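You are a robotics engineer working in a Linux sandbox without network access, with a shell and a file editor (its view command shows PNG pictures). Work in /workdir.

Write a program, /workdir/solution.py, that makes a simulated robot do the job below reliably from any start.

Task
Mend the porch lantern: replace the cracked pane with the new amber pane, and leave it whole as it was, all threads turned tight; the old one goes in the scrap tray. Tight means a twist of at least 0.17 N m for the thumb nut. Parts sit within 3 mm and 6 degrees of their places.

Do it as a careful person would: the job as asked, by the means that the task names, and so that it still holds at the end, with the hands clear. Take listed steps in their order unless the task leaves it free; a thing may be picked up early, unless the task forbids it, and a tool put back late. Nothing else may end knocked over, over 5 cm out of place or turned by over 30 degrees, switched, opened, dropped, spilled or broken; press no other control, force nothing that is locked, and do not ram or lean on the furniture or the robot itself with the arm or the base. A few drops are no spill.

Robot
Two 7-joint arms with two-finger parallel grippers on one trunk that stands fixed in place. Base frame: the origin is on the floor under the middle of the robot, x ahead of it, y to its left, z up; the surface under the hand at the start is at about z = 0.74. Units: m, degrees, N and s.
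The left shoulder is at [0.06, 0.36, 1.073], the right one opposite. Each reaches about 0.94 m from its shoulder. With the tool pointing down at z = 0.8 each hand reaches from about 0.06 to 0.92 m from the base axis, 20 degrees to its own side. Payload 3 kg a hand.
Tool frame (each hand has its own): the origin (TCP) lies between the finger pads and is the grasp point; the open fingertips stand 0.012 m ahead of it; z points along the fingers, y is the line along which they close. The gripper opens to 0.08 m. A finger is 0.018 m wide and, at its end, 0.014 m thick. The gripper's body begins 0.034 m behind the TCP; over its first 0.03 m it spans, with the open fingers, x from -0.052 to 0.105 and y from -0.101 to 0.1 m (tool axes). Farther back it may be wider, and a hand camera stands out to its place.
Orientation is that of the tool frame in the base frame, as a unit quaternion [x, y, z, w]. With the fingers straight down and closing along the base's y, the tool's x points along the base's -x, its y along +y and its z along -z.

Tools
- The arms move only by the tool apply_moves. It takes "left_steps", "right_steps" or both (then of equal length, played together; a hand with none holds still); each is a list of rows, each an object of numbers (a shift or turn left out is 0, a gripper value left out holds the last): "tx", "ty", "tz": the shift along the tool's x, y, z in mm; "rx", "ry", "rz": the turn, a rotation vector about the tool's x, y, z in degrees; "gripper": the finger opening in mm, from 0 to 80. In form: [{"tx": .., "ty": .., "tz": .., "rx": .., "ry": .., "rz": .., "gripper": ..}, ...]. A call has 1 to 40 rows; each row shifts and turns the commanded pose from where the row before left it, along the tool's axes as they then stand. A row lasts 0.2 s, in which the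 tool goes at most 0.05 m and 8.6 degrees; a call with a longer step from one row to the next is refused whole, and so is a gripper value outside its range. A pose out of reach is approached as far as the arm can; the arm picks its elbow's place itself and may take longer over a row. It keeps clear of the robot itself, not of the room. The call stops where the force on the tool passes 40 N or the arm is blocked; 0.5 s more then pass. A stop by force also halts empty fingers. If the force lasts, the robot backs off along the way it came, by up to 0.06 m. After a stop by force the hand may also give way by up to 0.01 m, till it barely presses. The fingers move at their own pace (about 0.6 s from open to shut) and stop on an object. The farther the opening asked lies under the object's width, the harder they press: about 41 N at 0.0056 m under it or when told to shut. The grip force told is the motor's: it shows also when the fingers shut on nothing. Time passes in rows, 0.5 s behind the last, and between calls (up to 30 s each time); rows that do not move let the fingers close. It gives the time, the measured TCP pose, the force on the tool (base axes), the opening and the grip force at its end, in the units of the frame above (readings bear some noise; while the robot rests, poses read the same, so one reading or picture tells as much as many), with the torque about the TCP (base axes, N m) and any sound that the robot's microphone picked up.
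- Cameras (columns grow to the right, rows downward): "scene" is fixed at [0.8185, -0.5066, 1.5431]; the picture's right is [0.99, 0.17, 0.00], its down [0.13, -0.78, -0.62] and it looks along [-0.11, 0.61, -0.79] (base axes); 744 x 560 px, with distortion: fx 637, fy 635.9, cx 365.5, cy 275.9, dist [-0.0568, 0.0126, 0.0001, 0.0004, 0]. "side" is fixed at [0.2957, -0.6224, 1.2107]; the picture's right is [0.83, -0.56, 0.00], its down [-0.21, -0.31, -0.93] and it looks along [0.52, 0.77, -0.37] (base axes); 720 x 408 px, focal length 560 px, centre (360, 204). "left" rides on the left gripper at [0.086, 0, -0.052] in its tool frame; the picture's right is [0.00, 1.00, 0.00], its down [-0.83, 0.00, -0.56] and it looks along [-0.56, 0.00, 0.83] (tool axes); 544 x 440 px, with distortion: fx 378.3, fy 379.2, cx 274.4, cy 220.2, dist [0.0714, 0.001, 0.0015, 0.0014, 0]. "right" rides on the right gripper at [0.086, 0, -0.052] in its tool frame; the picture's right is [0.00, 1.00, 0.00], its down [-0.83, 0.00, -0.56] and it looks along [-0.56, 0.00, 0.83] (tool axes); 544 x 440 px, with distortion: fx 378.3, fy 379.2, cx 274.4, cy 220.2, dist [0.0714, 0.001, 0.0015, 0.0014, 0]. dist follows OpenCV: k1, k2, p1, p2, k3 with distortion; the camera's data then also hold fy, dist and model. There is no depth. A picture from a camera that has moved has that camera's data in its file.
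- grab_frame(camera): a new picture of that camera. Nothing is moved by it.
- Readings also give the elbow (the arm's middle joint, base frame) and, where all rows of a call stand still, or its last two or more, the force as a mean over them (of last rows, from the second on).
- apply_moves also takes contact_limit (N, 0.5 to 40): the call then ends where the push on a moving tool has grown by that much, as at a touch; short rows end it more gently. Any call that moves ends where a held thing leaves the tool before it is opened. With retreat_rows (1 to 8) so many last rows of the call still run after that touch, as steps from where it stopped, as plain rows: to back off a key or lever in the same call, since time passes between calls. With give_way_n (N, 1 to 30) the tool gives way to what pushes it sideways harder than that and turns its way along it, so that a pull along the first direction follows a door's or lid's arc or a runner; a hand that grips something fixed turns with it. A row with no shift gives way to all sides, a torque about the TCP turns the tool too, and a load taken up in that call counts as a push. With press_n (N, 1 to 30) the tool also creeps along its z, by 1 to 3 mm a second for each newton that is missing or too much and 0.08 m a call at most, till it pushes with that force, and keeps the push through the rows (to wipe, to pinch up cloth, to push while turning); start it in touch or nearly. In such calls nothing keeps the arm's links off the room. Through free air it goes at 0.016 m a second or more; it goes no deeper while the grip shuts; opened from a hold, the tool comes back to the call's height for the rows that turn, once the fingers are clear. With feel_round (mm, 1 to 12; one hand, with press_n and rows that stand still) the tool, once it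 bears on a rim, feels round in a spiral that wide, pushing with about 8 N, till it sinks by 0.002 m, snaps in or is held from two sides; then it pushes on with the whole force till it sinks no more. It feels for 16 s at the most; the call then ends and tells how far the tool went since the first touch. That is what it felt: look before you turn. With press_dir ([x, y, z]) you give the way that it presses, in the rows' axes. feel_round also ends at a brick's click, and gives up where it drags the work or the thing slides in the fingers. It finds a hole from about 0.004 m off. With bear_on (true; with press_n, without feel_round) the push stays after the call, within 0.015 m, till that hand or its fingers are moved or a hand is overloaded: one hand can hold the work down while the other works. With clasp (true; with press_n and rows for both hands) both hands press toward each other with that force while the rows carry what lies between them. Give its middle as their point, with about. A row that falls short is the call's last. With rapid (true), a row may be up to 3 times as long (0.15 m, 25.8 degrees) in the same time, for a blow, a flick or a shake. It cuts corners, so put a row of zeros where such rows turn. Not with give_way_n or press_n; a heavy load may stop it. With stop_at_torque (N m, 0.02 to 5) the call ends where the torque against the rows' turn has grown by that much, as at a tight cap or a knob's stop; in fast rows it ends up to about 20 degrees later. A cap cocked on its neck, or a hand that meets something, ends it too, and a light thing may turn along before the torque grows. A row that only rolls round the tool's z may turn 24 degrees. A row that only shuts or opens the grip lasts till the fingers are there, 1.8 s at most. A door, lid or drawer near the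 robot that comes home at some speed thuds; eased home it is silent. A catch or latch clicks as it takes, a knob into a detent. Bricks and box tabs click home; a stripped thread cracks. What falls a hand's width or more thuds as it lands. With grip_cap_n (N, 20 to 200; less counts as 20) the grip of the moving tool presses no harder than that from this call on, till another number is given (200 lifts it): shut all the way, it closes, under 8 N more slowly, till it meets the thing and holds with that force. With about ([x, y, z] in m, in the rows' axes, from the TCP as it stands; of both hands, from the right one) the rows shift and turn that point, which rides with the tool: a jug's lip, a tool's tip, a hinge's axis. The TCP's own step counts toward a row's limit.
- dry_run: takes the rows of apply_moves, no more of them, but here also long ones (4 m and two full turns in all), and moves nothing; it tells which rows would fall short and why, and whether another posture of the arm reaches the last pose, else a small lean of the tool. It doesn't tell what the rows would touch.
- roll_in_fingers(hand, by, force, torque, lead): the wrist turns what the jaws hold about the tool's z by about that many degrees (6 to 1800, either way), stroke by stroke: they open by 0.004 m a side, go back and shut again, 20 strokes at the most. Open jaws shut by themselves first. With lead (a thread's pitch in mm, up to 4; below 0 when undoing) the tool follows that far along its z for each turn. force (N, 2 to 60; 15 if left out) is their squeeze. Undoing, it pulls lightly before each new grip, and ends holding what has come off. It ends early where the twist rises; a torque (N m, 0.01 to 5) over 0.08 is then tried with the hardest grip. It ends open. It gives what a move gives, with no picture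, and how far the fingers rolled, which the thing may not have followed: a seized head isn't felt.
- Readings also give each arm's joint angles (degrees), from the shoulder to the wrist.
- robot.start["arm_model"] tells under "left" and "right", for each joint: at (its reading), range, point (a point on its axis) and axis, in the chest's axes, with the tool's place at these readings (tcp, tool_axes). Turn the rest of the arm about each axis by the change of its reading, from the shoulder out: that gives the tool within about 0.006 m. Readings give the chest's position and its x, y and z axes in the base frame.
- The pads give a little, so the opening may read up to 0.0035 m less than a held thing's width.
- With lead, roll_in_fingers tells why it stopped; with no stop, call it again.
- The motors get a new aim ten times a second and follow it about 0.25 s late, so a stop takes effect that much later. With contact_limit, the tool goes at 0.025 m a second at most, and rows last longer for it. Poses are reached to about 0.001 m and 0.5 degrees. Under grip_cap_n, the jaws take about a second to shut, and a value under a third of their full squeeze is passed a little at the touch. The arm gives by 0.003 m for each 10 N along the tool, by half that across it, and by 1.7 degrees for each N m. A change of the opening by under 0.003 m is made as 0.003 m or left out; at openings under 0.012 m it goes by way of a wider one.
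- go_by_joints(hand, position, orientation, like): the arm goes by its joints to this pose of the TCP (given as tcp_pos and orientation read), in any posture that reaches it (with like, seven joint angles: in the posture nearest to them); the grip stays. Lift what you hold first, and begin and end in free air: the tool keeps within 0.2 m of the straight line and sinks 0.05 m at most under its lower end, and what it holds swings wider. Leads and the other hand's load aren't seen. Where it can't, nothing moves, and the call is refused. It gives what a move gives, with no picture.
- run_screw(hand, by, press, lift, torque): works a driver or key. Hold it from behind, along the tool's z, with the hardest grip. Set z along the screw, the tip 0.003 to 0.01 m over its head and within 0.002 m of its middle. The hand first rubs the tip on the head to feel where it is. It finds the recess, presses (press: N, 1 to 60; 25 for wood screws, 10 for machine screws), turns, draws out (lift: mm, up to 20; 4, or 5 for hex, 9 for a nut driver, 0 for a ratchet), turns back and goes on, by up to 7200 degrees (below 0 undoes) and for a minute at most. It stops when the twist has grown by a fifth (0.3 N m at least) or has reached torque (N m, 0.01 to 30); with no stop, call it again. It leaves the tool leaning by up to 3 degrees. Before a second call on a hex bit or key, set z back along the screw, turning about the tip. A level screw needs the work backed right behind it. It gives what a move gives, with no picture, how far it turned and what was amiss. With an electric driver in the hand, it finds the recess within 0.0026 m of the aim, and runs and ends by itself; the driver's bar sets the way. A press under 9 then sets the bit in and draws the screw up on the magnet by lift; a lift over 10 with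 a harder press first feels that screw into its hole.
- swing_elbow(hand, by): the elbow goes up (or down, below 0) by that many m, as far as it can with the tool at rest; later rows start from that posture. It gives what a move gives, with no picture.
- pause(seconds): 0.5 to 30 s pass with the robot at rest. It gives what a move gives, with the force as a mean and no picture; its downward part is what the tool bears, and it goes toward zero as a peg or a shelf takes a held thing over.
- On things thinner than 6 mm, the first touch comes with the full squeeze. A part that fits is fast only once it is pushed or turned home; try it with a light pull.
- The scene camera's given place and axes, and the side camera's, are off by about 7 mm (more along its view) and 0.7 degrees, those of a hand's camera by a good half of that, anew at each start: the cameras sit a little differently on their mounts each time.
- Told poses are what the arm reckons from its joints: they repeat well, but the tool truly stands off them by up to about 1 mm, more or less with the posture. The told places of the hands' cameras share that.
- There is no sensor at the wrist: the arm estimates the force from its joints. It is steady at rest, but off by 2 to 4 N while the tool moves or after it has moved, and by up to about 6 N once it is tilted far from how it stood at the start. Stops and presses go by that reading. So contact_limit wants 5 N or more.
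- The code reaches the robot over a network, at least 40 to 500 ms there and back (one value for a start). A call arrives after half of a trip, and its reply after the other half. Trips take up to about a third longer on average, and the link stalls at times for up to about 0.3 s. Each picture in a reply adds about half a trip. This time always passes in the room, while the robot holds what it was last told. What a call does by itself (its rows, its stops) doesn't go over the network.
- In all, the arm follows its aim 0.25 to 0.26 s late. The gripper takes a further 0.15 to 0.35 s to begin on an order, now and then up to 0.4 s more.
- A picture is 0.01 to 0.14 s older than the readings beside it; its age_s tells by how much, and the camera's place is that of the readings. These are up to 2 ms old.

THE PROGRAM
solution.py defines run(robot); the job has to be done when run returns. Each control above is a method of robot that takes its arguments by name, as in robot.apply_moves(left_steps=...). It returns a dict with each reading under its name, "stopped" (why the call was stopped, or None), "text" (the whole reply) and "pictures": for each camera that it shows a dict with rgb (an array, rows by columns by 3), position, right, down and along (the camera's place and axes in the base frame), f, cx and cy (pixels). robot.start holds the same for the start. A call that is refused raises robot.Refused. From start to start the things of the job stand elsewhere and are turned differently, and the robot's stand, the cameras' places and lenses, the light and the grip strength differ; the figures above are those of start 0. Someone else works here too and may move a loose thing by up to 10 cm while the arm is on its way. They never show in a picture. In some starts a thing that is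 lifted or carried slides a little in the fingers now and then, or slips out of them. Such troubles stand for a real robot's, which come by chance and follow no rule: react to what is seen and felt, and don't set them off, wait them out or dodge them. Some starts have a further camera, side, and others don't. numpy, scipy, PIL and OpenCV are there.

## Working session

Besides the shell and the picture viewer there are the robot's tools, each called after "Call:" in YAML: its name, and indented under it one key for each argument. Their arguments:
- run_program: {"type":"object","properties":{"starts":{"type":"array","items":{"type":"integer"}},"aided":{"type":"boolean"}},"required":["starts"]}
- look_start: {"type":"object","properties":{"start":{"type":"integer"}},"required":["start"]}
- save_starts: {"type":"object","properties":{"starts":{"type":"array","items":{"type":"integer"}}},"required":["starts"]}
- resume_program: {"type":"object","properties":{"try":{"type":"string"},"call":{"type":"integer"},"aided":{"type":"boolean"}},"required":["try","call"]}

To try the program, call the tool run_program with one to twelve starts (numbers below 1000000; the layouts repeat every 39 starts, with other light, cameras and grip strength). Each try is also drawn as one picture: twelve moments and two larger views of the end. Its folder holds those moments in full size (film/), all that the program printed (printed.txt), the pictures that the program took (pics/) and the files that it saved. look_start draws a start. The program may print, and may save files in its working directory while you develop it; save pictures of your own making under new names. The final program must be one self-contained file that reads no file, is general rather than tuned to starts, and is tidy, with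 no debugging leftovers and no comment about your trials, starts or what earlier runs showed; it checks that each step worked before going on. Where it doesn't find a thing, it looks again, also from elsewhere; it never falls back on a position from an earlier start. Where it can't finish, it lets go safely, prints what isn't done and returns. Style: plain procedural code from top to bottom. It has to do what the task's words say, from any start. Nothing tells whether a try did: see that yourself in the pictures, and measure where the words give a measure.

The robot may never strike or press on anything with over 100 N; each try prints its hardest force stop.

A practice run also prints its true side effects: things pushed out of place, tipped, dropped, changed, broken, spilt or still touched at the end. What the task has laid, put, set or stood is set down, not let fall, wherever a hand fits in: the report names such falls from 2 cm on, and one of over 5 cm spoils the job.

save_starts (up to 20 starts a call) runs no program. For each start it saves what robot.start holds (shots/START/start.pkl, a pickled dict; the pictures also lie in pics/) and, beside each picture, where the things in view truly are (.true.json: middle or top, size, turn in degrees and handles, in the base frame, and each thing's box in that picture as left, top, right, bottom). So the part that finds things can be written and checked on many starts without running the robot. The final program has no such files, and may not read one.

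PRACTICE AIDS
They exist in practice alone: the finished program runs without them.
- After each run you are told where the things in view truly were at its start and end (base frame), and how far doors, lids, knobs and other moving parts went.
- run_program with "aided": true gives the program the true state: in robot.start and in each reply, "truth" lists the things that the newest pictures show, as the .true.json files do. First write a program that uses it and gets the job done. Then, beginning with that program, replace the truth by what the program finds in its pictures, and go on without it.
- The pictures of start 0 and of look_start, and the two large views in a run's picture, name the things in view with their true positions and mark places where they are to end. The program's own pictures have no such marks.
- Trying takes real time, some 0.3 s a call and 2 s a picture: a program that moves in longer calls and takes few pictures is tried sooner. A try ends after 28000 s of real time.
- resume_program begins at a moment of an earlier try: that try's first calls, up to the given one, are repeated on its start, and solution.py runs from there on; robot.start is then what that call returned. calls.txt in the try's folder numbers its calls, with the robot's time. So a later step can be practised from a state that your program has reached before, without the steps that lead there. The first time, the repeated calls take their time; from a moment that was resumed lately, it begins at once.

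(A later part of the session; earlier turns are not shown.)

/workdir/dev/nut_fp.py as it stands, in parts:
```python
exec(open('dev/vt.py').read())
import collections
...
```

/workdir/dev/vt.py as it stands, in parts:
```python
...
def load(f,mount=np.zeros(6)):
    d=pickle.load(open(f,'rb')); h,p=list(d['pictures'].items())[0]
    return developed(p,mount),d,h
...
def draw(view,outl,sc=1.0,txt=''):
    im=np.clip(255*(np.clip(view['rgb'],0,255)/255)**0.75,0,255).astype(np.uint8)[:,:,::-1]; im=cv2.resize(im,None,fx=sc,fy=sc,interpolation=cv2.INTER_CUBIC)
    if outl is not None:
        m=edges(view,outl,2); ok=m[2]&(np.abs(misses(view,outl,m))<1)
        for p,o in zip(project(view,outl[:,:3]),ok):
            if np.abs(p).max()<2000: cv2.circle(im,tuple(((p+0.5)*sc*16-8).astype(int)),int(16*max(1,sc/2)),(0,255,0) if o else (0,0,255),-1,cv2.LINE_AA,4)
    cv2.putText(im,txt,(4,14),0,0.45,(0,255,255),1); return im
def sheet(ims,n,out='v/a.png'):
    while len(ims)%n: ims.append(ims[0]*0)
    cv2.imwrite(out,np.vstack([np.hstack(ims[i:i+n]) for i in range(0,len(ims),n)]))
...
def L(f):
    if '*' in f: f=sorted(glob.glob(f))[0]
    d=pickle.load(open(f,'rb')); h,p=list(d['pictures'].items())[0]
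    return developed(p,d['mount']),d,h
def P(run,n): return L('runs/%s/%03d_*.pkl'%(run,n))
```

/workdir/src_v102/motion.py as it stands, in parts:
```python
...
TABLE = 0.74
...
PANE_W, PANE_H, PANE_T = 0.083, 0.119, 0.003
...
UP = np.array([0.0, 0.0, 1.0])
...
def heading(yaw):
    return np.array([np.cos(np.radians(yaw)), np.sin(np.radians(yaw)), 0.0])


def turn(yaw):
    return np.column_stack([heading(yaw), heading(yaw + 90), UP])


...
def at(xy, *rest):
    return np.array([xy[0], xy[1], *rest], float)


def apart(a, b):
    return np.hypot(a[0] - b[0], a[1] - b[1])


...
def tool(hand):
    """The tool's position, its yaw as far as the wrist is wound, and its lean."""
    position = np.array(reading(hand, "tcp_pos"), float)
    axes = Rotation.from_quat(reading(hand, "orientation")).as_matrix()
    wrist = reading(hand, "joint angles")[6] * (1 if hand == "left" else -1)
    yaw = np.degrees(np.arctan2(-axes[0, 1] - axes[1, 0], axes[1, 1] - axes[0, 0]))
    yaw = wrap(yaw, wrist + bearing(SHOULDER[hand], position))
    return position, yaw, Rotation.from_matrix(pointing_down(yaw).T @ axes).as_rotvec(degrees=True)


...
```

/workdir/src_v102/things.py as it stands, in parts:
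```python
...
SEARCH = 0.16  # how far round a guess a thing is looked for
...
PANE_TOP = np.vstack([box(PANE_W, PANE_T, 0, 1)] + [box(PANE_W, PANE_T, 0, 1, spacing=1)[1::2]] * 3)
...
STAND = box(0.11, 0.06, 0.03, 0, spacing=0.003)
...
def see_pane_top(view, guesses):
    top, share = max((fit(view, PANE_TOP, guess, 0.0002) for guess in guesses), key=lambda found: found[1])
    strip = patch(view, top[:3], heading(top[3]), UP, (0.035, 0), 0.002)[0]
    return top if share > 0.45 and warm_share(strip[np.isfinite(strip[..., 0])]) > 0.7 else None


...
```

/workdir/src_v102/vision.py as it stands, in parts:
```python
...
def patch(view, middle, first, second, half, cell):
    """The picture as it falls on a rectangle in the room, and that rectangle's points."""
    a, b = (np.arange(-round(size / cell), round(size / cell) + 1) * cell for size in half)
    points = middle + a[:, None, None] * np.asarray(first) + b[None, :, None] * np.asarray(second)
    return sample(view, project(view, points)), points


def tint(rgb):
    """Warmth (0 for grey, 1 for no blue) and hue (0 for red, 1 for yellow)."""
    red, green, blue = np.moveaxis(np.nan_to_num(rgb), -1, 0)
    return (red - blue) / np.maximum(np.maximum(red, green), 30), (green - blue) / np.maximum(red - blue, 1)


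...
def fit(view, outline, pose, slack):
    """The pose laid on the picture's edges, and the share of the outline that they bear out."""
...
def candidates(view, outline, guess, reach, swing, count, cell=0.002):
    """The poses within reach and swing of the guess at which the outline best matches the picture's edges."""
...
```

Call:
run_program:
  starts: [235,236,237,238,239,240,241,242,243,244,245,246]
  aided: false

```text
start 235: the program ran to its end; ended at 1554 s after 853 calls; force stops 0; side effects: none; picture: runs/103_start235/film.png
truly, at the start (base frame, m): amber pane middle [0.634, 0.169, 0.807], turned -22.0 degrees; amber pane middle [0.678, -0.001, 0.817], turned 0.0 degrees; amber pane middle [0.724, 0.045, 0.817], turned 90.0 degrees; amber pane middle [0.678, 0.091, 0.817], turned -180.0 degrees; lantern roof middle [0.678, 0.045, 0.905], turned -90.0 degrees; thumb nut middle [0.632, 0.091, 0.889], turned -90.0 degrees; thumb nut middle [0.724, -0.001, 0.889], turned -90.0 degrees; cracked pane middle [0.632, 0.045, 0.817], turned -90.0 degrees; scrap tray top [0.708, -0.19, 0.744], turned -90.0 degrees; pane stand middle [0.635, 0.172, 0.755], turned -22.0 degrees; aluminum fence middle [0.698, 0.417, 0.766], turned 0.0 degrees; pine blank middle [0.698, 0.333, 0.749], turned 0.0 degrees; stop peg middle [0.658, 0.468, 0.767], turned -90.0 degrees; scrap tray middle [0.708, -0.19, 0.752], turned -90.0 degrees; peg holder middle [0.698, 0.44, 0.75], turned -90.0 degrees; stop peg middle [0.738, 0.468, 0.767], turned -90.0 degrees
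truly, at the end (base frame, m): amber pane middle [0.631, 0.047, 0.817], turned 90.0 degrees; amber pane middle [0.678, 0.0, 0.817], turned 0.0 degrees; amber pane middle [0.724, 0.047, 0.817], turned 90.0 degrees; lantern roof middle [0.678, 0.046, 0.905], turned -90.0 degrees; thumb nut middle [0.631, 0.092, 0.889], turned 42.0 degrees; thumb nut middle [0.724, 0.001, 0.889], turned 72.0 degrees; cracked pane middle [0.726, -0.194, 0.745], turned -90.0 degrees; scrap tray top [0.709, -0.19, 0.744], turned -90.0 degrees; star knob middle [0.57, 0.545, 0.752], turned 90.0 degrees; stop peg middle [0.658, 0.468, 0.767], turned -90.0 degrees
A part has slipped out of the right hand.
A part has slipped out of the right hand.
A part has slipped out of the right hand.
The lantern is mended.
clock 1554.1 pics 142 cpu 88

start 236: the program ran to its end; ended at 1338 s after 718 calls; force stops 0; side effects: none; picture: runs/103_start236/film.png
truly, at the start (base frame, m): amber pane middle [0.672, 0.106, 0.807], turned 5.0 degrees; amber pane middle [0.778, -0.101, 0.817], turned 0.0 degrees; amber pane middle [0.778, -0.009, 0.817], turned -180.0 degrees; lantern roof middle [0.778, -0.055, 0.905], turned -90.0 degrees; thumb nut middle [0.732, -0.009, 0.889], turned -90.0 degrees; thumb nut middle [0.824, -0.101, 0.889], turned -90.0 degrees; cracked pane middle [0.732, -0.055, 0.817], turned -90.0 degrees; scrap tray top [0.808, -0.29, 0.744], turned -90.0 degrees; pane stand middle [0.672, 0.109, 0.755], turned 5.0 degrees; aluminum fence middle [0.798, 0.317, 0.766], turned 0.0 degrees; stop peg middle [0.758, 0.368, 0.767], turned -90.0 degrees; pine blank middle [0.798, 0.233, 0.749], turned 0.0 degrees; peg holder middle [0.798, 0.34, 0.75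], turned -90.0 degrees; star knob middle [0.67, 0.445, 0.752], turned 90.0 degrees; stop peg middle [0.838, 0.368, 0.767], turned -90.0 degrees
truly, at the end (base frame, m): amber pane middle [0.732, -0.054, 0.817], turned 90.0 degrees; amber pane middle [0.778, -0.1, 0.817], turned 0.0 degrees; lantern roof middle [0.778, -0.054, 0.905], turned -90.0 degrees; thumb nut middle [0.732, -0.008, 0.889], turned 114.0 degrees; thumb nut middle [0.823, -0.1, 0.889], turned 68.0 degrees; cracked pane middle [0.826, -0.292, 0.745], turned 90.0 degrees; scrap tray top [0.808, -0.29, 0.744], turned -90.0 degrees
The lantern is mended.
clock 1337.8 pics 118 cpu 78

start 237: the program ran to its end; ended at 828 s after 413 calls; force stops 0; side effects: lantern frame was pushed out of place; picture: runs/103_start237/film.png
truly, at the start (base frame, m): amber pane middle [0.722, 0.175, 0.807], turned 35.0 degrees; amber pane middle [0.678, -0.001, 0.817], turned 0.0 degrees; amber pane middle [0.678, 0.091, 0.817], turned -180.0 degrees; lantern roof middle [0.678, 0.045, 0.905], turned -90.0 degrees; thumb nut middle [0.632, 0.091, 0.889], turned -90.0 degrees; thumb nut middle [0.724, -0.001, 0.889], turned -90.0 degrees; cracked pane middle [0.632, 0.045, 0.817], turned -90.0 degrees; scrap tray top [0.708, -0.19, 0.744], turned -90.0 degrees; scrap tray middle [0.708, -0.19, 0.752], turned -90.0 degrees; lantern frame middle [0.678, 0.045, 0.815], turned -90.0 degrees; pane stand middle [0.72, 0.178, 0.755], turned 35.0 degrees
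truly, at the end (base frame, m): amber pane middle [0.546, 0.168, 0.781], turned -57.0 degrees; amber pane middle [0.348, 0.067, 0.817], turned -179.0 degrees; amber pane middle [0.302, 0.02, 0.817], turned -89.0 degrees; amber pane middle [0.35, -0.025, 0.817], turned 1.0 degrees; lantern roof middle [0.364, -0.159, 0.767], turned 92.0 degrees; thumb nut middle [0.434, 0.265, 0.747], turned 174.0 degrees; thumb nut middle [0.493, 0.223, 0.747], turned 171.0 degrees; cracked pane middle [0.725, -0.191, 0.745], turned 90.0 degrees; scrap tray top [0.708, -0.19, 0.744], turned -90.0 degrees; star knob middle [0.57, 0.545, 0.752], turned 90.0 degrees; stop peg middle [0.658, 0.468, 0.767], turned -90.0 degrees
A part has slipped out of the left hand.
Stopped, as a dropped part stands where it cannot be laid flat. Not done: fit new pane, put roof on, put nuts on, put lantern back
clock 828.1 pics 80 cpu 67

start 238: the program ran to its end; ended at 1338 s after 800 calls; force stops 0; side effects: none; picture: runs/103_start238/film.png
truly, at the start (base frame, m): amber pane middle [0.705, 0.167, 0.807], turned 18.0 degrees; amber pane middle [0.728, -0.001, 0.817], turned 0.0 degrees; amber pane middle [0.728, 0.091, 0.817], turned -180.0 degrees; lantern roof middle [0.728, 0.045, 0.905], turned -90.0 degrees; thumb nut middle [0.682, 0.091, 0.889], turned -90.0 degrees; thumb nut middle [0.774, -0.001, 0.889], turned -90.0 degrees; cracked pane middle [0.682, 0.045, 0.817], turned -90.0 degrees; scrap tray top [0.758, -0.19, 0.744], turned -90.0 degrees; pane stand middle [0.704, 0.17, 0.755], turned 18.0 degrees; pine blank middle [0.748, 0.333, 0.749], turned 0.0 degrees; aluminum fence middle [0.748, 0.417, 0.766], turned 0.0 degrees; stop peg middle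 [0.708, 0.468, 0.767], turned -90.0 degrees
truly, at the end (base frame, m): amber pane middle [0.712, 0.046, 0.817], turned 91.0 degrees; amber pane middle [0.759, 0.001, 0.817], turned 0.0 degrees; lantern roof middle [0.758, 0.047, 0.905], turned -90.0 degrees; thumb nut middle [0.712, 0.093, 0.889], turned 63.0 degrees; thumb nut middle [0.804, 0.002, 0.889], turned 29.0 degrees; cracked pane middle [0.776, -0.191, 0.745], turned 90.0 degrees; scrap tray top [0.759, -0.19, 0.744], turned -90.0 degrees; star knob middle [0.62, 0.545, 0.752], turned 90.0 degrees
The lantern is mended.
clock 1338.3 pics 131 cpu 81

start 239: the program ran to its end; ended at 1499 s after 776 calls; force stops 0; side effects: none; picture: runs/103_start239/film.png
truly, at the start (base frame, m): amber pane middle [0.755, 0.154, 0.807], turned 2.0 degrees; amber pane middle [0.678, -0.001, 0.817], turned 0.0 degrees; amber pane middle [0.678, 0.091, 0.817], turned -180.0 degrees; lantern roof middle [0.678, 0.045, 0.905], turned -90.0 degrees; thumb nut middle [0.632, 0.091, 0.889], turned -90.0 degrees; thumb nut middle [0.724, -0.001, 0.889], turned -90.0 degrees; cracked pane middle [0.632, 0.045, 0.817], turned -90.0 degrees; scrap tray top [0.708, -0.19, 0.744], turned -90.0 degrees; aluminum fence middle [0.698, 0.417, 0.766], turned 0.0 degrees; pine blank middle [0.698, 0.333, 0.749], turned 0.0 degrees; stop peg middle [0.658, 0.468, 0.767], turned -90.0 degrees; peg holder middle [0.698, 0.44, 0.75], turned -90.0 degrees; stop peg middle [0.738, 0.468, 0.767], turned -90.0 degrees; star knob middle [0.57, 0.545, 0.752], turned 90.0 degrees; pane stand middle [0.755, 0.157, 0.755], turned 2.0 degrees; scrap tray middle [0.708, -0.19, 0.752], turned -90.0 degrees
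truly, at the end (base frame, m): amber pane middle [0.631, 0.045, 0.817], turned 90.0 degrees; amber pane middle [0.677, -0.001, 0.817], turned 1.0 degrees; lantern roof middle [0.678, 0.045, 0.905], turned -90.0 degrees; thumb nut middle [0.631, 0.091, 0.889], turned 90.0 degrees; thumb nut middle [0.724, 0.0, 0.889], turned 27.0 degrees; cracked pane middle [0.725, -0.192, 0.745], turned 90.0 degrees; scrap tray top [0.708, -0.19, 0.744], turned -90.0 degrees; star knob middle [0.57, 0.545, 0.752], turned 90.0 degrees; stop peg middle [0.658, 0.468, 0.767], turned -90.0 degrees
The lantern is mended.
clock 1499.0 pics 126 cpu 77

start 240: the program ran to its end; ended at 1292 s after 764 calls; force stops 0; side effects: none; picture: runs/103_start240/film.png
truly, at the start (base frame, m): amber pane middle [0.831, 0.263, 0.807], turned 2.0 degrees; amber pane middle [0.778, 0.049, 0.817], turned 0.0 degrees; amber pane middle [0.778, 0.141, 0.817], turned -180.0 degrees; lantern roof middle [0.778, 0.095, 0.905], turned -90.0 degrees; thumb nut middle [0.732, 0.141, 0.889], turned -90.0 degrees; thumb nut middle [0.824, 0.049, 0.889], turned -90.0 degrees; cracked pane middle [0.732, 0.095, 0.817], turned -90.0 degrees; scrap tray top [0.808, -0.14, 0.744], turned -90.0 degrees; scrap tray middle [0.808, -0.14, 0.752], turned -90.0 degrees; lantern frame middle [0.778, 0.095, 0.815], turned -90.0 degrees
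truly, at the end (base frame, m): amber pane middle [0.733, 0.095, 0.817], turned 90.0 degrees; amber pane middle [0.779, 0.141, 0.817], turned 180.0 degrees; lantern roof middle [0.779, 0.095, 0.905], turned -90.0 degrees; thumb nut middle [0.733, 0.141, 0.889], turned 83.0 degrees; thumb nut middle [0.825, 0.049, 0.889], turned 52.0 degrees; cracked pane middle [0.825, -0.141, 0.745], turned 90.0 degrees; scrap tray top [0.808, -0.14, 0.744], turned -90.0 degrees; star knob middle [0.67, 0.595, 0.752], turned 90.0 degrees
The lantern is mended.
clock 1291.8 pics 125 cpu 83

start 241: the program ran to its end; ended at 1281 s after 728 calls; force stops 0; side effects: none; picture: runs/103_start241/film.png
truly, at the start (base frame, m): amber pane middle [0.766, 0.241, 0.807], turned 3.0 degrees; amber pane middle [0.678, -0.001, 0.817], turned 0.0 degrees; amber pane middle [0.678, 0.091, 0.817], turned -180.0 degrees; lantern roof middle [0.678, 0.045, 0.905], turned -90.0 degrees; thumb nut middle [0.632, 0.091, 0.889], turned -90.0 degrees; thumb nut middle [0.724, -0.001, 0.889], turned -90.0 degrees; cracked pane middle [0.632, 0.045, 0.817], turned -90.0 degrees; scrap tray top [0.708, -0.19, 0.744], turned -90.0 degrees; pine blank middle [0.698, 0.333, 0.749], turned 0.0 degrees; lantern frame middle [0.678, 0.045, 0.815], turned -90.0 degrees; aluminum fence middle [0.698, 0.417, 0.766], turned 0.0 degrees; stop peg middle [0.658, 0.468, 0.767], turned -90.0 degrees; pane stand middle [0.766, 0.244, 0.755], turned 3.0 degrees; scrap tray middle [0.708, -0.19, 0.752], turned -90.0 degrees; peg holder middle [0.698, 0.44, 0.75], turned -90.0 degrees
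truly, at the end (base frame, m): amber pane middle [0.633, 0.046, 0.817], turned 90.0 degrees; amber pane middle [0.679, 0.091, 0.817], turned 180.0 degrees; lantern roof middle [0.678, 0.045, 0.905], turned -90.0 degrees; thumb nut middle [0.633, 0.092, 0.889], turned 86.0 degrees; thumb nut middle [0.725, 0.0, 0.889], turned 83.0 degrees; cracked pane middle [0.725, -0.191, 0.745], turned 90.0 degrees; scrap tray top [0.708, -0.19, 0.744], turned -90.0 degrees; stop peg middle [0.658, 0.468, 0.767], turned -90.0 degrees
The lantern is mended.
clock 1280.5 pics 119 cpu 75

start 242: the program ran to its end; ended at 1287 s after 757 calls; force stops 0; side effects: none; picture: runs/103_start242/film.png
truly, at the start (base frame, m): amber pane middle [0.652, 0.191, 0.807], turned -16.0 degrees; amber pane middle [0.678, -0.051, 0.817], turned 0.0 degrees; amber pane middle [0.678, 0.041, 0.817], turned -180.0 degrees; lantern roof middle [0.678, -0.005, 0.905], turned -90.0 degrees; thumb nut middle [0.632, 0.041, 0.889], turned -90.0 degrees; thumb nut middle [0.724, -0.051, 0.889], turned -90.0 degrees; cracked pane middle [0.632, -0.005, 0.817], turned -90.0 degrees; scrap tray top [0.708, -0.24, 0.744], turned -90.0 degrees; scrap tray middle [0.708, -0.24, 0.752], turned -90.0 degrees; pane stand middle [0.653, 0.194, 0.755], turned -16.0 degrees; lantern frame middle [0.678, -0.005, 0.815], turned -90.0 degrees; pine blank middle [0.698, 0.283, 0.749], turned 0.0 degrees; aluminum fence middle [0.698, 0.367, 0.766], turned 0.0 degrees; stop peg middle [0.658, 0.418, 0.767], turned -90.0 degrees; lantern leaflet middle [0.906, -0.063, 0.873], turned -91.0 degrees
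truly, at the end (base frame, m): amber pane middle [0.63, -0.005, 0.817], turned 90.0 degrees; amber pane middle [0.677, -0.051, 0.817], turned 0.0 degrees; lantern roof middle [0.677, -0.005, 0.905], turned -90.0 degrees; thumb nut middle [0.631, 0.041, 0.889], turned 66.0 degrees; thumb nut middle [0.723, -0.051, 0.889], turned 78.0 degrees; cracked pane middle [0.725, -0.241, 0.745], turned 90.0 degrees; scrap tray top [0.708, -0.24, 0.744], turned -90.0 degrees; star knob middle [0.57, 0.495, 0.752], turned 90.0 degrees
The lantern is mended.
clock 1286.6 pics 127 cpu 79

start 243: the program ran to its end; ended at 1555 s after 824 calls; force stops 0; side effects: none; picture: runs/103_start243/film.png
truly, at the start (base frame, m): amber pane middle [0.727, 0.18, 0.807], turned 26.0 degrees; amber pane middle [0.678, -0.001, 0.817], turned 0.0 degrees; amber pane middle [0.678, 0.091, 0.817], turned -180.0 degrees; lantern roof middle [0.678, 0.045, 0.905], turned -90.0 degrees; thumb nut middle [0.632, 0.091, 0.889], turned -90.0 degrees; thumb nut middle [0.724, -0.001, 0.889], turned -90.0 degrees; cracked pane middle [0.632, 0.045, 0.817], turned -90.0 degrees; scrap tray top [0.708, -0.19, 0.744], turned -90.0 degrees; pane stand middle [0.725, 0.182, 0.755], turned 26.0 degrees; lantern frame middle [0.678, 0.045, 0.815], turned -90.0 degrees; pine blank middle [0.698, 0.333, 0.749], turned 0.0 degrees; scrap tray middle [0.708, -0.19, 0.752], turned -90.0 degrees; aluminum fence middle [0.698, 0.417, 0.766], turned 0.0 degrees; stop peg middle [0.658, 0.468, 0.767], turned -90.0 degrees; peg holder middle [0.698, 0.44, 0.75], turned -90.0 degrees
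truly, at the end (base frame, m): amber pane middle [0.632, 0.044, 0.817], turned 91.0 degrees; amber pane middle [0.678, 0.092, 0.817], turned -179.0 degrees; lantern roof middle [0.678, 0.045, 0.905], turned -89.0 degrees; thumb nut middle [0.631, 0.091, 0.889], turned 71.0 degrees; thumb nut middle [0.724, 0.0, 0.889], turned 83.0 degrees; cracked pane middle [0.725, -0.19, 0.745], turned 90.0 degrees; scrap tray top [0.708, -0.19, 0.744], turned -90.0 degrees
A part has slipped out of the left hand.
A part has slipped out of the left hand.
The lantern is mended.
clock 1555.2 pics 144 cpu 82

start 244: the program ran to its end; ended at 713 s after 389 calls; force stops 0; side effects: lantern frame was pushed out of place; picture: runs/103_start244/film.png
truly, at the start (base frame, m): amber pane middle [0.828, 0.26, 0.807], turned 1.0 degrees; amber pane middle [0.778, 0.049, 0.817], turned 0.0 degrees; amber pane middle [0.778, 0.141, 0.817], turned -180.0 degrees; lantern roof middle [0.778, 0.095, 0.905], turned -90.0 degrees; thumb nut middle [0.732, 0.141, 0.889], turned -90.0 degrees; thumb nut middle [0.824, 0.049, 0.889], turned -90.0 degrees; cracked pane middle [0.732, 0.095, 0.817], turned -90.0 degrees; scrap tray top [0.808, -0.14, 0.744], turned -90.0 degrees; scrap tray middle [0.808, -0.14, 0.752], turned -90.0 degrees; lantern frame middle [0.778, 0.095, 0.815], turned -90.0 degrees
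truly, at the end (base frame, m): amber pane middle [0.828, 0.26, 0.807], turned 1.0 degrees; amber pane middle [0.543, 0.118, 0.817], turned -179.0 degrees; amber pane middle [0.497, 0.072, 0.817], turned -90.0 degrees; amber pane middle [0.544, 0.026, 0.817], turned 1.0 degrees; lantern roof middle [0.464, -0.111, 0.767], turned 91.0 degrees; thumb nut middle [0.534, 0.31, 0.747], turned 168.0 degrees; thumb nut middle [0.478, 0.263, 0.747], turned 158.0 degrees; cracked pane middle [0.825, -0.142, 0.745], turned 90.0 degrees; scrap tray top [0.808, -0.14, 0.744], turned -90.0 degrees; star knob middle [0.67, 0.595, 0.752], turned 90.0 degrees
Stopped, as the new pane could not be taken from its stand. Not done: fit new pane, put roof on, put nuts on, put lantern back
clock 713.3 pics 84 cpu 87

start 245: the program ran to its end; ended at 1383 s after 789 calls; force stops 0; side effects: none; picture: runs/103_start245/film.png
truly, at the start (base frame, m): amber pane middle [0.801, 0.171, 0.807], turned -28.0 degrees; amber pane middle [0.678, -0.001, 0.817], turned 0.0 degrees; amber pane middle [0.724, 0.045, 0.817], turned 90.0 degrees; amber pane middle [0.678, 0.091, 0.817], turned -180.0 degrees; lantern roof middle [0.678, 0.045, 0.905], turned -90.0 degrees; thumb nut middle [0.632, 0.091, 0.889], turned -90.0 degrees; thumb nut middle [0.724, -0.001, 0.889], turned -90.0 degrees; cracked pane middle [0.632, 0.045, 0.817], turned -90.0 degrees; scrap tray top [0.708, -0.19, 0.744], turned -90.0 degrees; pine blank middle [0.698, 0.333, 0.749], turned 0.0 degrees; aluminum fence middle [0.698, 0.417, 0.766], turned 0.0 degrees; scrap tray middle [0.708, -0.19, 0.752], turned -90.0 degrees; stop peg middle [0.658, 0.468, 0.767], turned -90.0 degrees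; lantern frame middle [0.678, 0.045, 0.815], turned -90.0 degrees; peg holder middle [0.698, 0.44, 0.75], turned -90.0 degrees; stop peg middle [0.738, 0.468, 0.767], turned -90.0 degrees
truly, at the end (base frame, m): amber pane middle [0.633, 0.046, 0.817], turned 90.0 degrees; amber pane middle [0.679, -0.001, 0.817], turned 0.0 degrees; amber pane middle [0.725, 0.045, 0.817], turned 90.0 degrees; lantern roof middle [0.679, 0.046, 0.905], turned -90.0 degrees; thumb nut middle [0.633, 0.092, 0.889], turned 46.0 degrees; thumb nut middle [0.725, 0.0, 0.889], turned 94.0 degrees; cracked pane middle [0.725, -0.191, 0.745], turned 90.0 degrees; scrap tray top [0.708, -0.19, 0.744], turned -90.0 degrees; star knob middle [0.57, 0.545, 0.752], turned 90.0 degrees; stop peg middle [0.658, 0.468, 0.767], turned -90.0 degrees
A part has slipped out of the right hand.
The lantern is mended.
clock 1382.5 pics 130 cpu 81

start 246: the program ran to its end; ended at 1676 s after 775 calls; force stops 0; side effects: none; picture: runs/103_start246/film.png
truly, at the start (base frame, m): amber pane middle [0.712, 0.105, 0.807], turned -2.0 degrees; amber pane middle [0.728, -0.101, 0.817], turned 0.0 degrees; amber pane middle [0.728, -0.009, 0.817], turned -180.0 degrees; lantern roof middle [0.728, -0.055, 0.905], turned -90.0 degrees; thumb nut middle [0.682, -0.009, 0.889], turned -90.0 degrees; thumb nut middle [0.774, -0.101, 0.889], turned -90.0 degrees; cracked pane middle [0.682, -0.055, 0.817], turned -90.0 degrees; scrap tray top [0.758, -0.29, 0.744], turned -90.0 degrees; pane stand middle [0.712, 0.108, 0.755], turned -2.0 degrees; pine blank middle [0.748, 0.233, 0.749], turned 0.0 degrees; aluminum fence middle [0.748, 0.317, 0.766], turned 0.0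 degrees; stop peg middle [0.708, 0.368, 0.767], turned -90.0 degrees; lantern frame middle [0.728, -0.055, 0.815], turned -90.0 degrees; peg holder middle [0.748, 0.34, 0.75], turned -90.0 degrees; scrap tray middle [0.758, -0.29, 0.752], turned -90.0 degrees; star knob middle [0.62, 0.445, 0.752], turned 90.0 degrees
truly, at the end (base frame, m): amber pane middle [0.681, -0.055, 0.817], turned 91.0 degrees; amber pane middle [0.728, -0.101, 0.817], turned 0.0 degrees; lantern roof middle [0.728, -0.055, 0.905], turned -90.0 degrees; thumb nut middle [0.681, -0.009, 0.889], turned 61.0 degrees; thumb nut middle [0.774, -0.1, 0.889], turned 40.0 degrees; cracked pane middle [0.775, -0.293, 0.745], turned 90.0 degrees; scrap tray top [0.758, -0.29, 0.744], turned -90.0 degrees; star knob middle [0.62, 0.445, 0.752], turned 90.0 degrees
A part has slipped out of the left hand.
The lantern is mended.
clock 1675.7 pics 128 cpu 80
```

```bash
cd /workdir && echo 244; awk '/> fit_new_pane/,0' runs/103_start244/log.txt | cut -c1-130 | head -40; echo 237; awk '/> fit_new_pane/,0' runs/103_start237/log.txt | grep -v straighten | cut -c1-150 | head -50; echo 238; grep -v straighten runs/103_start238/log.txt | (head -14; echo ...; awk '/> put_lantern_back/,0') | cut -c1-130; awk '/> put_lantern_back/,0' runs/103_start238/log.txt | cut -c1-130
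```

```text
244
> fit_new_pane t592
 straighten r 2.9s [ 39  40 -28  81  19  64   8] [18 34  0 76  0 70 17] [ 1.  0. 62.] 
 straighten l 3.3s [ 33 -34 -57 128 -29  75 -10] [-27 -17  -6 130  -2  68 -32] [0. 0. 0.] 
 see_frame #60 [0.5428 0.0718 0.8779 -179.0] q0.73
 > take_new_pane t605
   see_pane_top #61 [0.8263 0.2569 0.8670 0.7886]
   see_pane_top #61 [0.7755 0.3773 0.8670 -0.6072]
   see_pane_top #61 None
   see_pane_top #61 [0.7673 0.3774 0.8670 -0.6138]
   see_pane_top #61 [0.8173 0.2567 0.8670 0.8408]
   see_pane_top #61 None
   see_pane_top #61 [0.7615 0.3774 0.8670 -0.4246]
   see_pane_top #61 [0.8106 0.2567 0.8670 0.5909]
   see_pane_top #61 [0.7709 0.3826 0.8670 -0.3098]
   see_pane_top #61 [0.7755 0.3773 0.8670 -0.6120]
   see_pane_top #61 [0.8262 0.2569 0.8670 0.7832]
   see_pane_top #61 None
   see_pane_top #61 [0.8106 0.2567 0.8670 0.6372]
   see_pane_top #61 [0.7709 0.3826 0.8670 -0.3121]
  see_new_pane #61 None
   see_pane_top #62 [0.8258 0.2571 0.8670 0.1323]
   see_pane_top #62 [0.8108 0.2565 0.8670 0.6448]
   see_pane_top #62 None
   see_pane_top #62 None
   see_pane_top #62 [0.8109 0.2564 0.8670 0.6657]
   see_pane_top #62 None
   see_pane_top #62 None
   see_pane_top #62 [0.8257 0.2571 0.8670 0.1234]
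   see_pane_top #62 None
  see_new_pane #62 None
   see_pane_top #63 None
   see_pane_top #63 None
   see_pane_top #63 None
   see_pane_top #63 [0.8263 0.2585 0.8670 1.1465]
   see_pane_top #63 None
  see_new_pane #63 [0.8263 0.2585 0.8670 1.1465 -2.6]
   see_pane_top #64 [0.8275 0.2562 0.8670 0.7987]
   see_pane_top #64 None
   see_pane_top #64 [0.8180 0.2561 0.8670 0.7299]
   see_pane_top #64 None
237
> fit_new_pane t649
 see_frame #62 [0.4465 0.0236 0.8780 -178.6] q0.78
 > take_new_pane t657
   see_pane_top #63 None
   see_pane_top #63 None
   see_pane_top #63 None
   see_pane_top #63 [0.6727 0.3341 0.8670 -0.5257]
   see_pane_top #63 [0.7233 0.1722 0.8670 34.5]
   see_pane_top #63 None
   see_pane_top #63 None
   see_pane_top #63 None
   see_pane_top #63 None
   see_pane_top #63 None
   see_pane_top #63 None
  see_new_pane #63 [0.7233 0.1722 0.8670 34.5 -3.0]
   see_pane_top #64 [0.7241 0.1724 0.8670 34.5]
   see_pane_top #64 None
   see_pane_top #64 None
   see_pane_top #64 None
   see_pane_top #64 [0.6946 0.3181 0.8670 -0.1784]
   see_pane_top #64 [0.7011 0.3181 0.8670 -0.2221]
   see_pane_top #64 [0.6891 0.3243 0.8670 -0.4733]
   see_pane_top #64 [0.6891 0.3243 0.8670 -0.4728]
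   see_pane_top #64 None
  see_new_pane #64 [0.7241 0.1724 0.8670 34.5 -3.0]
   see_pane_top #65 [0.7233 0.1723 0.8670 34.4]
   see_pane_top #65 [0.7180 0.1687 0.8670 34.4]
   see_pane_top #65 None
   see_pane_top #65 [0.7301 0.1770 0.8670 34.4]
   see_pane_top #65 None
   see_pane_top #65 [0.7350 0.1803 0.8670 34.4]
   see_pane_top #65 [0.7144 0.1662 0.8670 34.4]
   see_pane_top #65 None
  see_new_pane #65 [0.7233 0.1723 0.8670 34.4 -3.0]
  grasp ok t681 [0.7224 0.1736 0.8425] w0.0025
 take_new_pane #65 [-0.0001 -0.0003 0.0945]
 ! t687 l [0.5945 0.0426 1.0159] y-75 w0.0 the held thing left the tool; the commanded pose is 
 held_pane #65 None
  see_frame #66 [0.4465 0.0239 0.8781 -178.7] q0.76
  see_cracks #67 None
  see_pane_top #67 None
 pane_is_seated #67 False
 > fetch_pane t698 [0.5945 0.0426 1.0159] False
  see_frame #68 [0.4476 0.0231 0.8779 -178.7] q0.80
  see_cracks #69 None
  > pick_up_pane t723 [0.5945 0.0426 1.0159] False
   see_table_edge #70 -0.3549
   > find_loose_pane t731 [0.5945 0.0426 1.0159] False
    see_loose_panes #71 ([0.7262 -0.1920 0.7442 127.5 127.4 3.2])
    see_loose_panes #71 ()
238
> bring_lantern_near t0
 see_roof #1 [0.7246 0.0421 0.8819 0.0314] q0.80
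 > calibrate t10 left
  see_roof #2 [0.7245 0.0422 0.8814 0.0302] q0.82
  solve_mount #8 ([0.0043 0.0021 0.0055 0.2480 -0.4294 0.0467],[0.7287 0.0449 0.8780 -0.1609])
 free_place #9 [0.4937 0.0249]
 > move_lantern t48 [0.4937 0.0249 0.8780 -0.1609]
  see_roof #10 [0.7289 0.0451 0.8780 -0.1460] q0.86
  see_roof #11 [0.7288 0.0450 0.8781 -0.0542] q0.85
  grasp ok t60 [0.7283 0.0444 0.9157] w0.0326
  see_roof #12 [0.4939 0.0256 0.8779 -0.1990] q0.85
 > calibrate t74 right
  see_roof #13 [0.4970 0.0309 0.8735 0.1067] q0.89
  solve_mount #19 ([-0.0018 0.0000 -0.0058 0.1880 -0.4115 0.0527],[0.4932 0.0271 0.8780 -0.0745])
...
> put_lantern_back t1259
 free_place #124 [0.7587 0.0469]
 > move_lantern t1264 [0.7587 0.0469 0.8780 -0.1609]
  see_roof #125 [0.5529 0.0436 0.8782 -231.9] q0.89
  see_roof #126 [0.5533 0.0437 0.8784 -231.8] q0.77
  grasp ok t1273 [0.5538 0.0436 0.9167] w0.033
  see_roof #127 [0.5557 0.0461 0.8783 -360.0] q0.88
  see_roof #128 [0.5555 0.0461 0.8785 -359.9] q0.79
  grasp ok t1300 [0.5552 0.0459 0.9160] w0.033
  see_roof #129 [0.7604 0.0471 0.8783 -359.8] q0.83
  see_roof #130 [0.7606 0.0476 0.8786 -359.6] q0.81
  grasp ok t1324 [0.7610 0.0478 0.9159] w0.0326
  see_roof #131 [0.7590 0.0466 0.8781 -359.8] q0.82
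> withdraw t1333
> put_lantern_back t1259
 free_place #124 [0.7587 0.0469]
 > move_lantern t1264 [0.7587 0.0469 0.8780 -0.1609]
  see_roof #125 [0.5529 0.0436 0.8782 -231.9] q0.89
  see_roof #126 [0.5533 0.0437 0.8784 -231.8] q0.77
  grasp ok t1273 [0.5538 0.0436 0.9167] w0.033
  straighten l 3.1s [ -6  18  40 117 -16  50 -99] [  31    9    2  114    0   58 -109] [-1. -1. 73.] 
  see_roof #127 [0.5557 0.0461 0.8783 -360.0] q0.88
  see_roof #128 [0.5555 0.0461 0.8785 -359.9] q0.79
  grasp ok t1300 [0.5552 0.0459 0.9160] w0.033
  see_roof #129 [0.7604 0.0471 0.8783 -359.8] q0.83
  straighten l 2.8s [ 33  46 -15  62  11  73  20] [24 45  0 57  0 78 24] [-0.  1. 33.] 
  see_roof #130 [0.7606 0.0476 0.8786 -359.6] q0.81
  grasp ok t1324 [0.7610 0.0478 0.9159] w0.0326
  see_roof #131 [0.7590 0.0466 0.8781 -359.8] q0.82
> withdraw t1333
```

```bash
cd /workdir && awk '/> pick_up_pane/,0' runs/103_start237/log.txt | grep -v straighten | cut -c1-150 | tail -32; python - <<'E'
exec(open('dev/vt.py').read())
ims=[]
for n in (61,62,63,64,65,66):
    v,d,h=P('103_start244',n); guess=np.array([0.82,0.255,0.867,0.0])
    out=[]
    for stand in candidates(v, STAND, at(guess, TABLE, guess[3]), SEARCH, 90, 16):
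        stand, share = fit(v, STAND, stand, 0.0002)
        if apart(stand,(0.828,0.263))>0.025: continue
        across = heading(stand[3] + 90)
        top = see_pane_top(v, [at(stand[:3] + off * across, TABLE + 0.127, stand[3]) for off in np.arange(-2, 3) * 0.006])
        if top is None: out.append('%s q%.2f None'%(np.round(stand[:2],3),share)); continue
        along, aside, _ = (top - stand)[:3] @ turn(stand[3])
        face = patch(v, top[:3] - 0.02 * UP, heading(top[3]), UP, (0.035, 0), 0.002)[0]
        out.append('%s q%.2f al%.4f lean%.1f wh%s'%(np.round(stand[:2]*1000),share,along,np.degrees(aside/PANE_H),np.median(tint(face), axis=(1, 2))))
    print(n,out[:3])
    if n in(61,65): ims.append(draw(v,None,1,str(n)))
fs=sorted(glob.glob('runs/103_start237/*.pkl'))
for f in (fs[-6],fs[-2]): ims.append(draw(L(f)[0],None,1,f[-28:]))
sheet(ims,2)
E
```

```text
  > pick_up_pane t723 [0.5945 0.0426 1.0159] False
   see_table_edge #70 -0.3549
   > find_loose_pane t731 [0.5945 0.0426 1.0159] False
    see_loose_panes #71 ([0.7262 -0.1920 0.7442 127.5 127.4 3.2])
    see_loose_panes #71 ()
    see_loose_panes #72 ([0.7282 -0.1924 0.7415 127.1 -127.7 0.2614])
    see_cracks #72 0.1232
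    see_loose_panes #73 ([0.5478 0.1677 0.7833 -112.3 -27.4 -110.9],[0.7014 0.1536 0.7967 -14.7 136.3 -44.3])
    see_loose_panes #73 ([0.5513 0.1420 0.8085 -68.6 49.5 -37.0])
    see_loose_panes #74 ([0.5469 0.1691 0.7807 -21.2 87.7 21.4])
    see_cracks #74 0
    see_loose_panes #75 ([0.5469 0.1680 0.7822 139.1 34.1 138.7])
    see_cracks #75 0
   find_loose_pane #75 ([0.5469 0.1680 0.7822],[0.0030 0.4630 0.8864 0.0015 -0.8864 0.4630 1.0000 -0.0000 -0.0033])
   > draw_lantern_from t767 [0.5469 0.1680 0.7822] (180)
    see_frame #76 [0.4477 0.0228 0.8779 -178.7] q0.79
    see_frame #77 [0.4479 0.0224 0.8780 -178.7] q0.81
    grasp ok t786 [0.4019 0.0218 0.8590] w0.0025
   > find_loose_pane t792 [0.5469 0.1680 0.7822] False
    see_loose_panes #78 ([0.5465 0.1661 0.7834 -22.2 87.4 21.5])
    see_loose_panes #78 ([0.5416 0.1842 0.8045 -55.2 -85.0 96.5])
    see_loose_panes #79 ([0.5466 0.1690 0.7833 -111.3 -28.1 -112.2])
    see_cracks #79 0
   find_loose_pane #79 ([0.5466 0.1690 0.7833],[-0.0081 0.4691 0.8831 0.0032 -0.8831 0.4691 1.0000 0.0066 0.0056])
   > draw_lantern_from t809 [0.5466 0.1690 0.7833] (180)
    see_frame #80 [0.3495 0.0201 0.8781 -179.1] q0.73
> withdraw t820
61 ['[826. 263.] q0.99 al-0.0002 lean-2.9 wh[0.37 0.94]', '[814. 263.] q0.76 al-0.0033 lean-2.8 wh[0.38 0.94]', '[820. 263.] q0.80 al0.0058 lean-2.9 wh[0.37 0.94]']
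62 ['[826. 263.] q0.99 al-0.0003 lean-2.9 wh[0.42 0.75]', '[815. 263.] q0.89 al-0.0040 lean-3.1 wh[0.4  0.78]', '[808. 263.] q0.77 al0.0030 lean-3.1 wh[0.4  0.78]']
63 ['[827. 264.] q0.71 al-0.0010 lean-2.6 wh[0.72 0.49]']
64 ['[827. 262.] q0.99 al0.0000 lean-3.0 wh[0.39 0.97]', '[822. 262.] q0.84 al0.0001 lean-2.9 wh[0.4  0.96]', '[816. 262.] q0.73 al-0.0006 lean-2.9 wh[0.41 0.96]']
65 ['[827. 263.] q0.98 al0.0000 lean-3.0 wh[0.45 0.63]', '[816. 263.] q0.75 al0.0002 lean-3.1 wh[0.46 0.63]', '[809. 263.] q0.67 al0.0014 lean-3.1 wh[0.45 0.61]']
66 ['[827. 263.] q0.99 al-0.0001 lean-2.9 wh[0.4  0.92]', '[820. 263.] q0.85 al0.0023 lean-2.9 wh[0.39 0.93]', '[815. 263.] q0.73 al-0.0024 lean-2.9 wh[0.41 0.93]']
```

View /workdir/v/a.png

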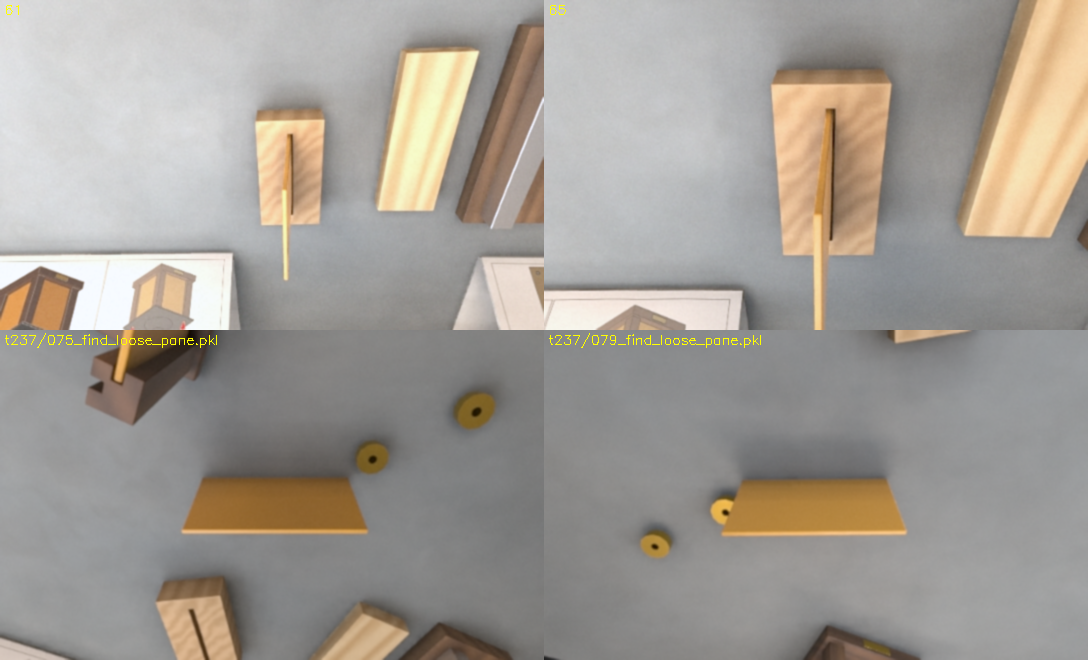

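```bash
cd /workdir && cat > dev/edge_on.py <<'E'
exec(open('dev/vt.py').read())
import re,random
part=int(sys.argv[1]); rows=[]
def cands(v,guess):
    for stand in candidates(v, STAND, at(guess, TABLE, 0), SEARCH, 90, 16):
        stand, share = fit(v, STAND, stand, 0.0002)
        if share<=0.6: continue
        across = heading(stand[3] + 90)
        top, ts = max((fit(v, PANE_TOP, at(stand[:3] + off * across, TABLE + 0.127, stand[3]), 0.0002) for off in np.arange(-2, 3) * 0.006), key=lambda f: f[1])
        if see_pane_top(v,[top]) is None: continue
        along, aside, _ = (top - stand)[:3] @ turn(stand[3])
        if abs(along)>=0.005 or abs(np.degrees(aside/PANE_H))>=7.5: continue
        face = patch(v, top[:3] - 0.02 * UP, heading(top[3]), UP, (0.035, 0), 0.002)[0]
        w,h=np.median(tint(face), axis=(1, 2))
        yield top,share,ts,w,h,abs((v['position']-top[:3])@across)
runs=sorted(glob.glob('runs/103_*')+glob.glob('runs/099_*')+glob.glob('runs/096_*'))[part::2]
for r in runs:
    log=open(r+'/log.txt').read()
    m=re.findall(r'see_new_pane #(\d+) \[(\S+) (\S+)',log)
    if not m: continue
    true=np.array([float(m[-1][1]),float(m[-1][2])])
    fs=sorted(glob.glob(r+'/*_take_new_pane.pkl')); fs=fs[:6] if '244' in r else [fs[0],fs[-1]]
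    for f,present in [(f,1) for f in fs]+[(f,0) for f in glob.glob(r+'/*_put_lantern_back.pkl')]:
        v=L(f)[0]
        for top,share,ts,w,h,off in cands(v,true): rows.append((f,present and apart(top,true)<0.006,present and apart(top,true)<0.03,share,ts,w,h,off))
pickle.dump(rows,open('/tmp/eo%d.pkl'%part,'wb'))
E
(OMP_NUM_THREADS=1 timeout 560 python dev/edge_on.py 0 & OMP_NUM_THREADS=1 timeout 560 python dev/edge_on.py 1; wait); python - <<'E'
import pickle,numpy as np
rows=pickle.load(open('/tmp/eo0.pkl','rb'))+pickle.load(open('/tmp/eo1.pkl','rb'))
best={}
for r in rows:
    if r[1] and (r[0] not in best or r[3]>best[r[0]][3]): best[r[0]]=r
T=np.array([r[3:] for r in best.values()]); np.set_printoptions(precision=2,suppress=True,linewidth=160)
print('true',len(T),'lowest warmth:'); print(T[np.argsort(T[:,2])[:12]])
print('true top share pct',np.percentile(T[:,1],[0,10,50]),'stand share pct',np.percentile(T[:,0],[0,10,50]))
F=[r for r in rows if not r[2]]; print('false',len(F))
for r in sorted(F,key=lambda r:-r[4])[:8]: print(r[0][5:],np.array(r[3:]))
E
```

```text
true 65 lowest warmth:
[[0.75 0.4  0.43 0.86 0.  ]
 [0.68 0.66 0.45 0.6  0.  ]
 [0.99 0.88 0.51 0.5  0.  ]
 [0.99 0.95 0.52 0.5  0.  ]
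 [0.98 1.   0.53 0.54 0.  ]
 [0.99 1.   0.53 0.52 0.  ]
 [0.99 0.95 0.53 0.5  0.  ]
 [0.99 0.91 0.53 0.5  0.  ]
 [0.98 0.75 0.53 0.5  0.  ]
 [0.98 0.72 0.54 0.49 0.  ]
 [1.   0.8  0.54 0.54 0.02]
 [0.98 0.81 0.54 0.5  0.  ]]
true top share pct [0.4  0.8  0.95] stand share pct [0.68 0.77 0.98]
false 113
103_start244/065_take_new_pane.pkl [0.76 0.8  0.45 0.63 0.  ]
103_start244/066_take_new_pane.pkl [0.74 0.78 0.38 0.93 0.  ]
103_start244/065_take_new_pane.pkl [0.68 0.67 0.43 0.63 0.  ]
103_start244/061_take_new_pane.pkl [0.68 0.66 0.04 0.47 0.13]
099_start220/063_take_new_pane.pkl [0.65 0.64 0.01 0.25 0.12]
096_start223/061_take_new_pane.pkl [0.68 0.64 0.01 0.46 0.13]
096_start223/061_take_new_pane.pkl [0.73 0.63 0.06 0.29 0.17]
096_start223/061_take_new_pane.pkl [0.71 0.63 0.06 0.29 0.17]
```

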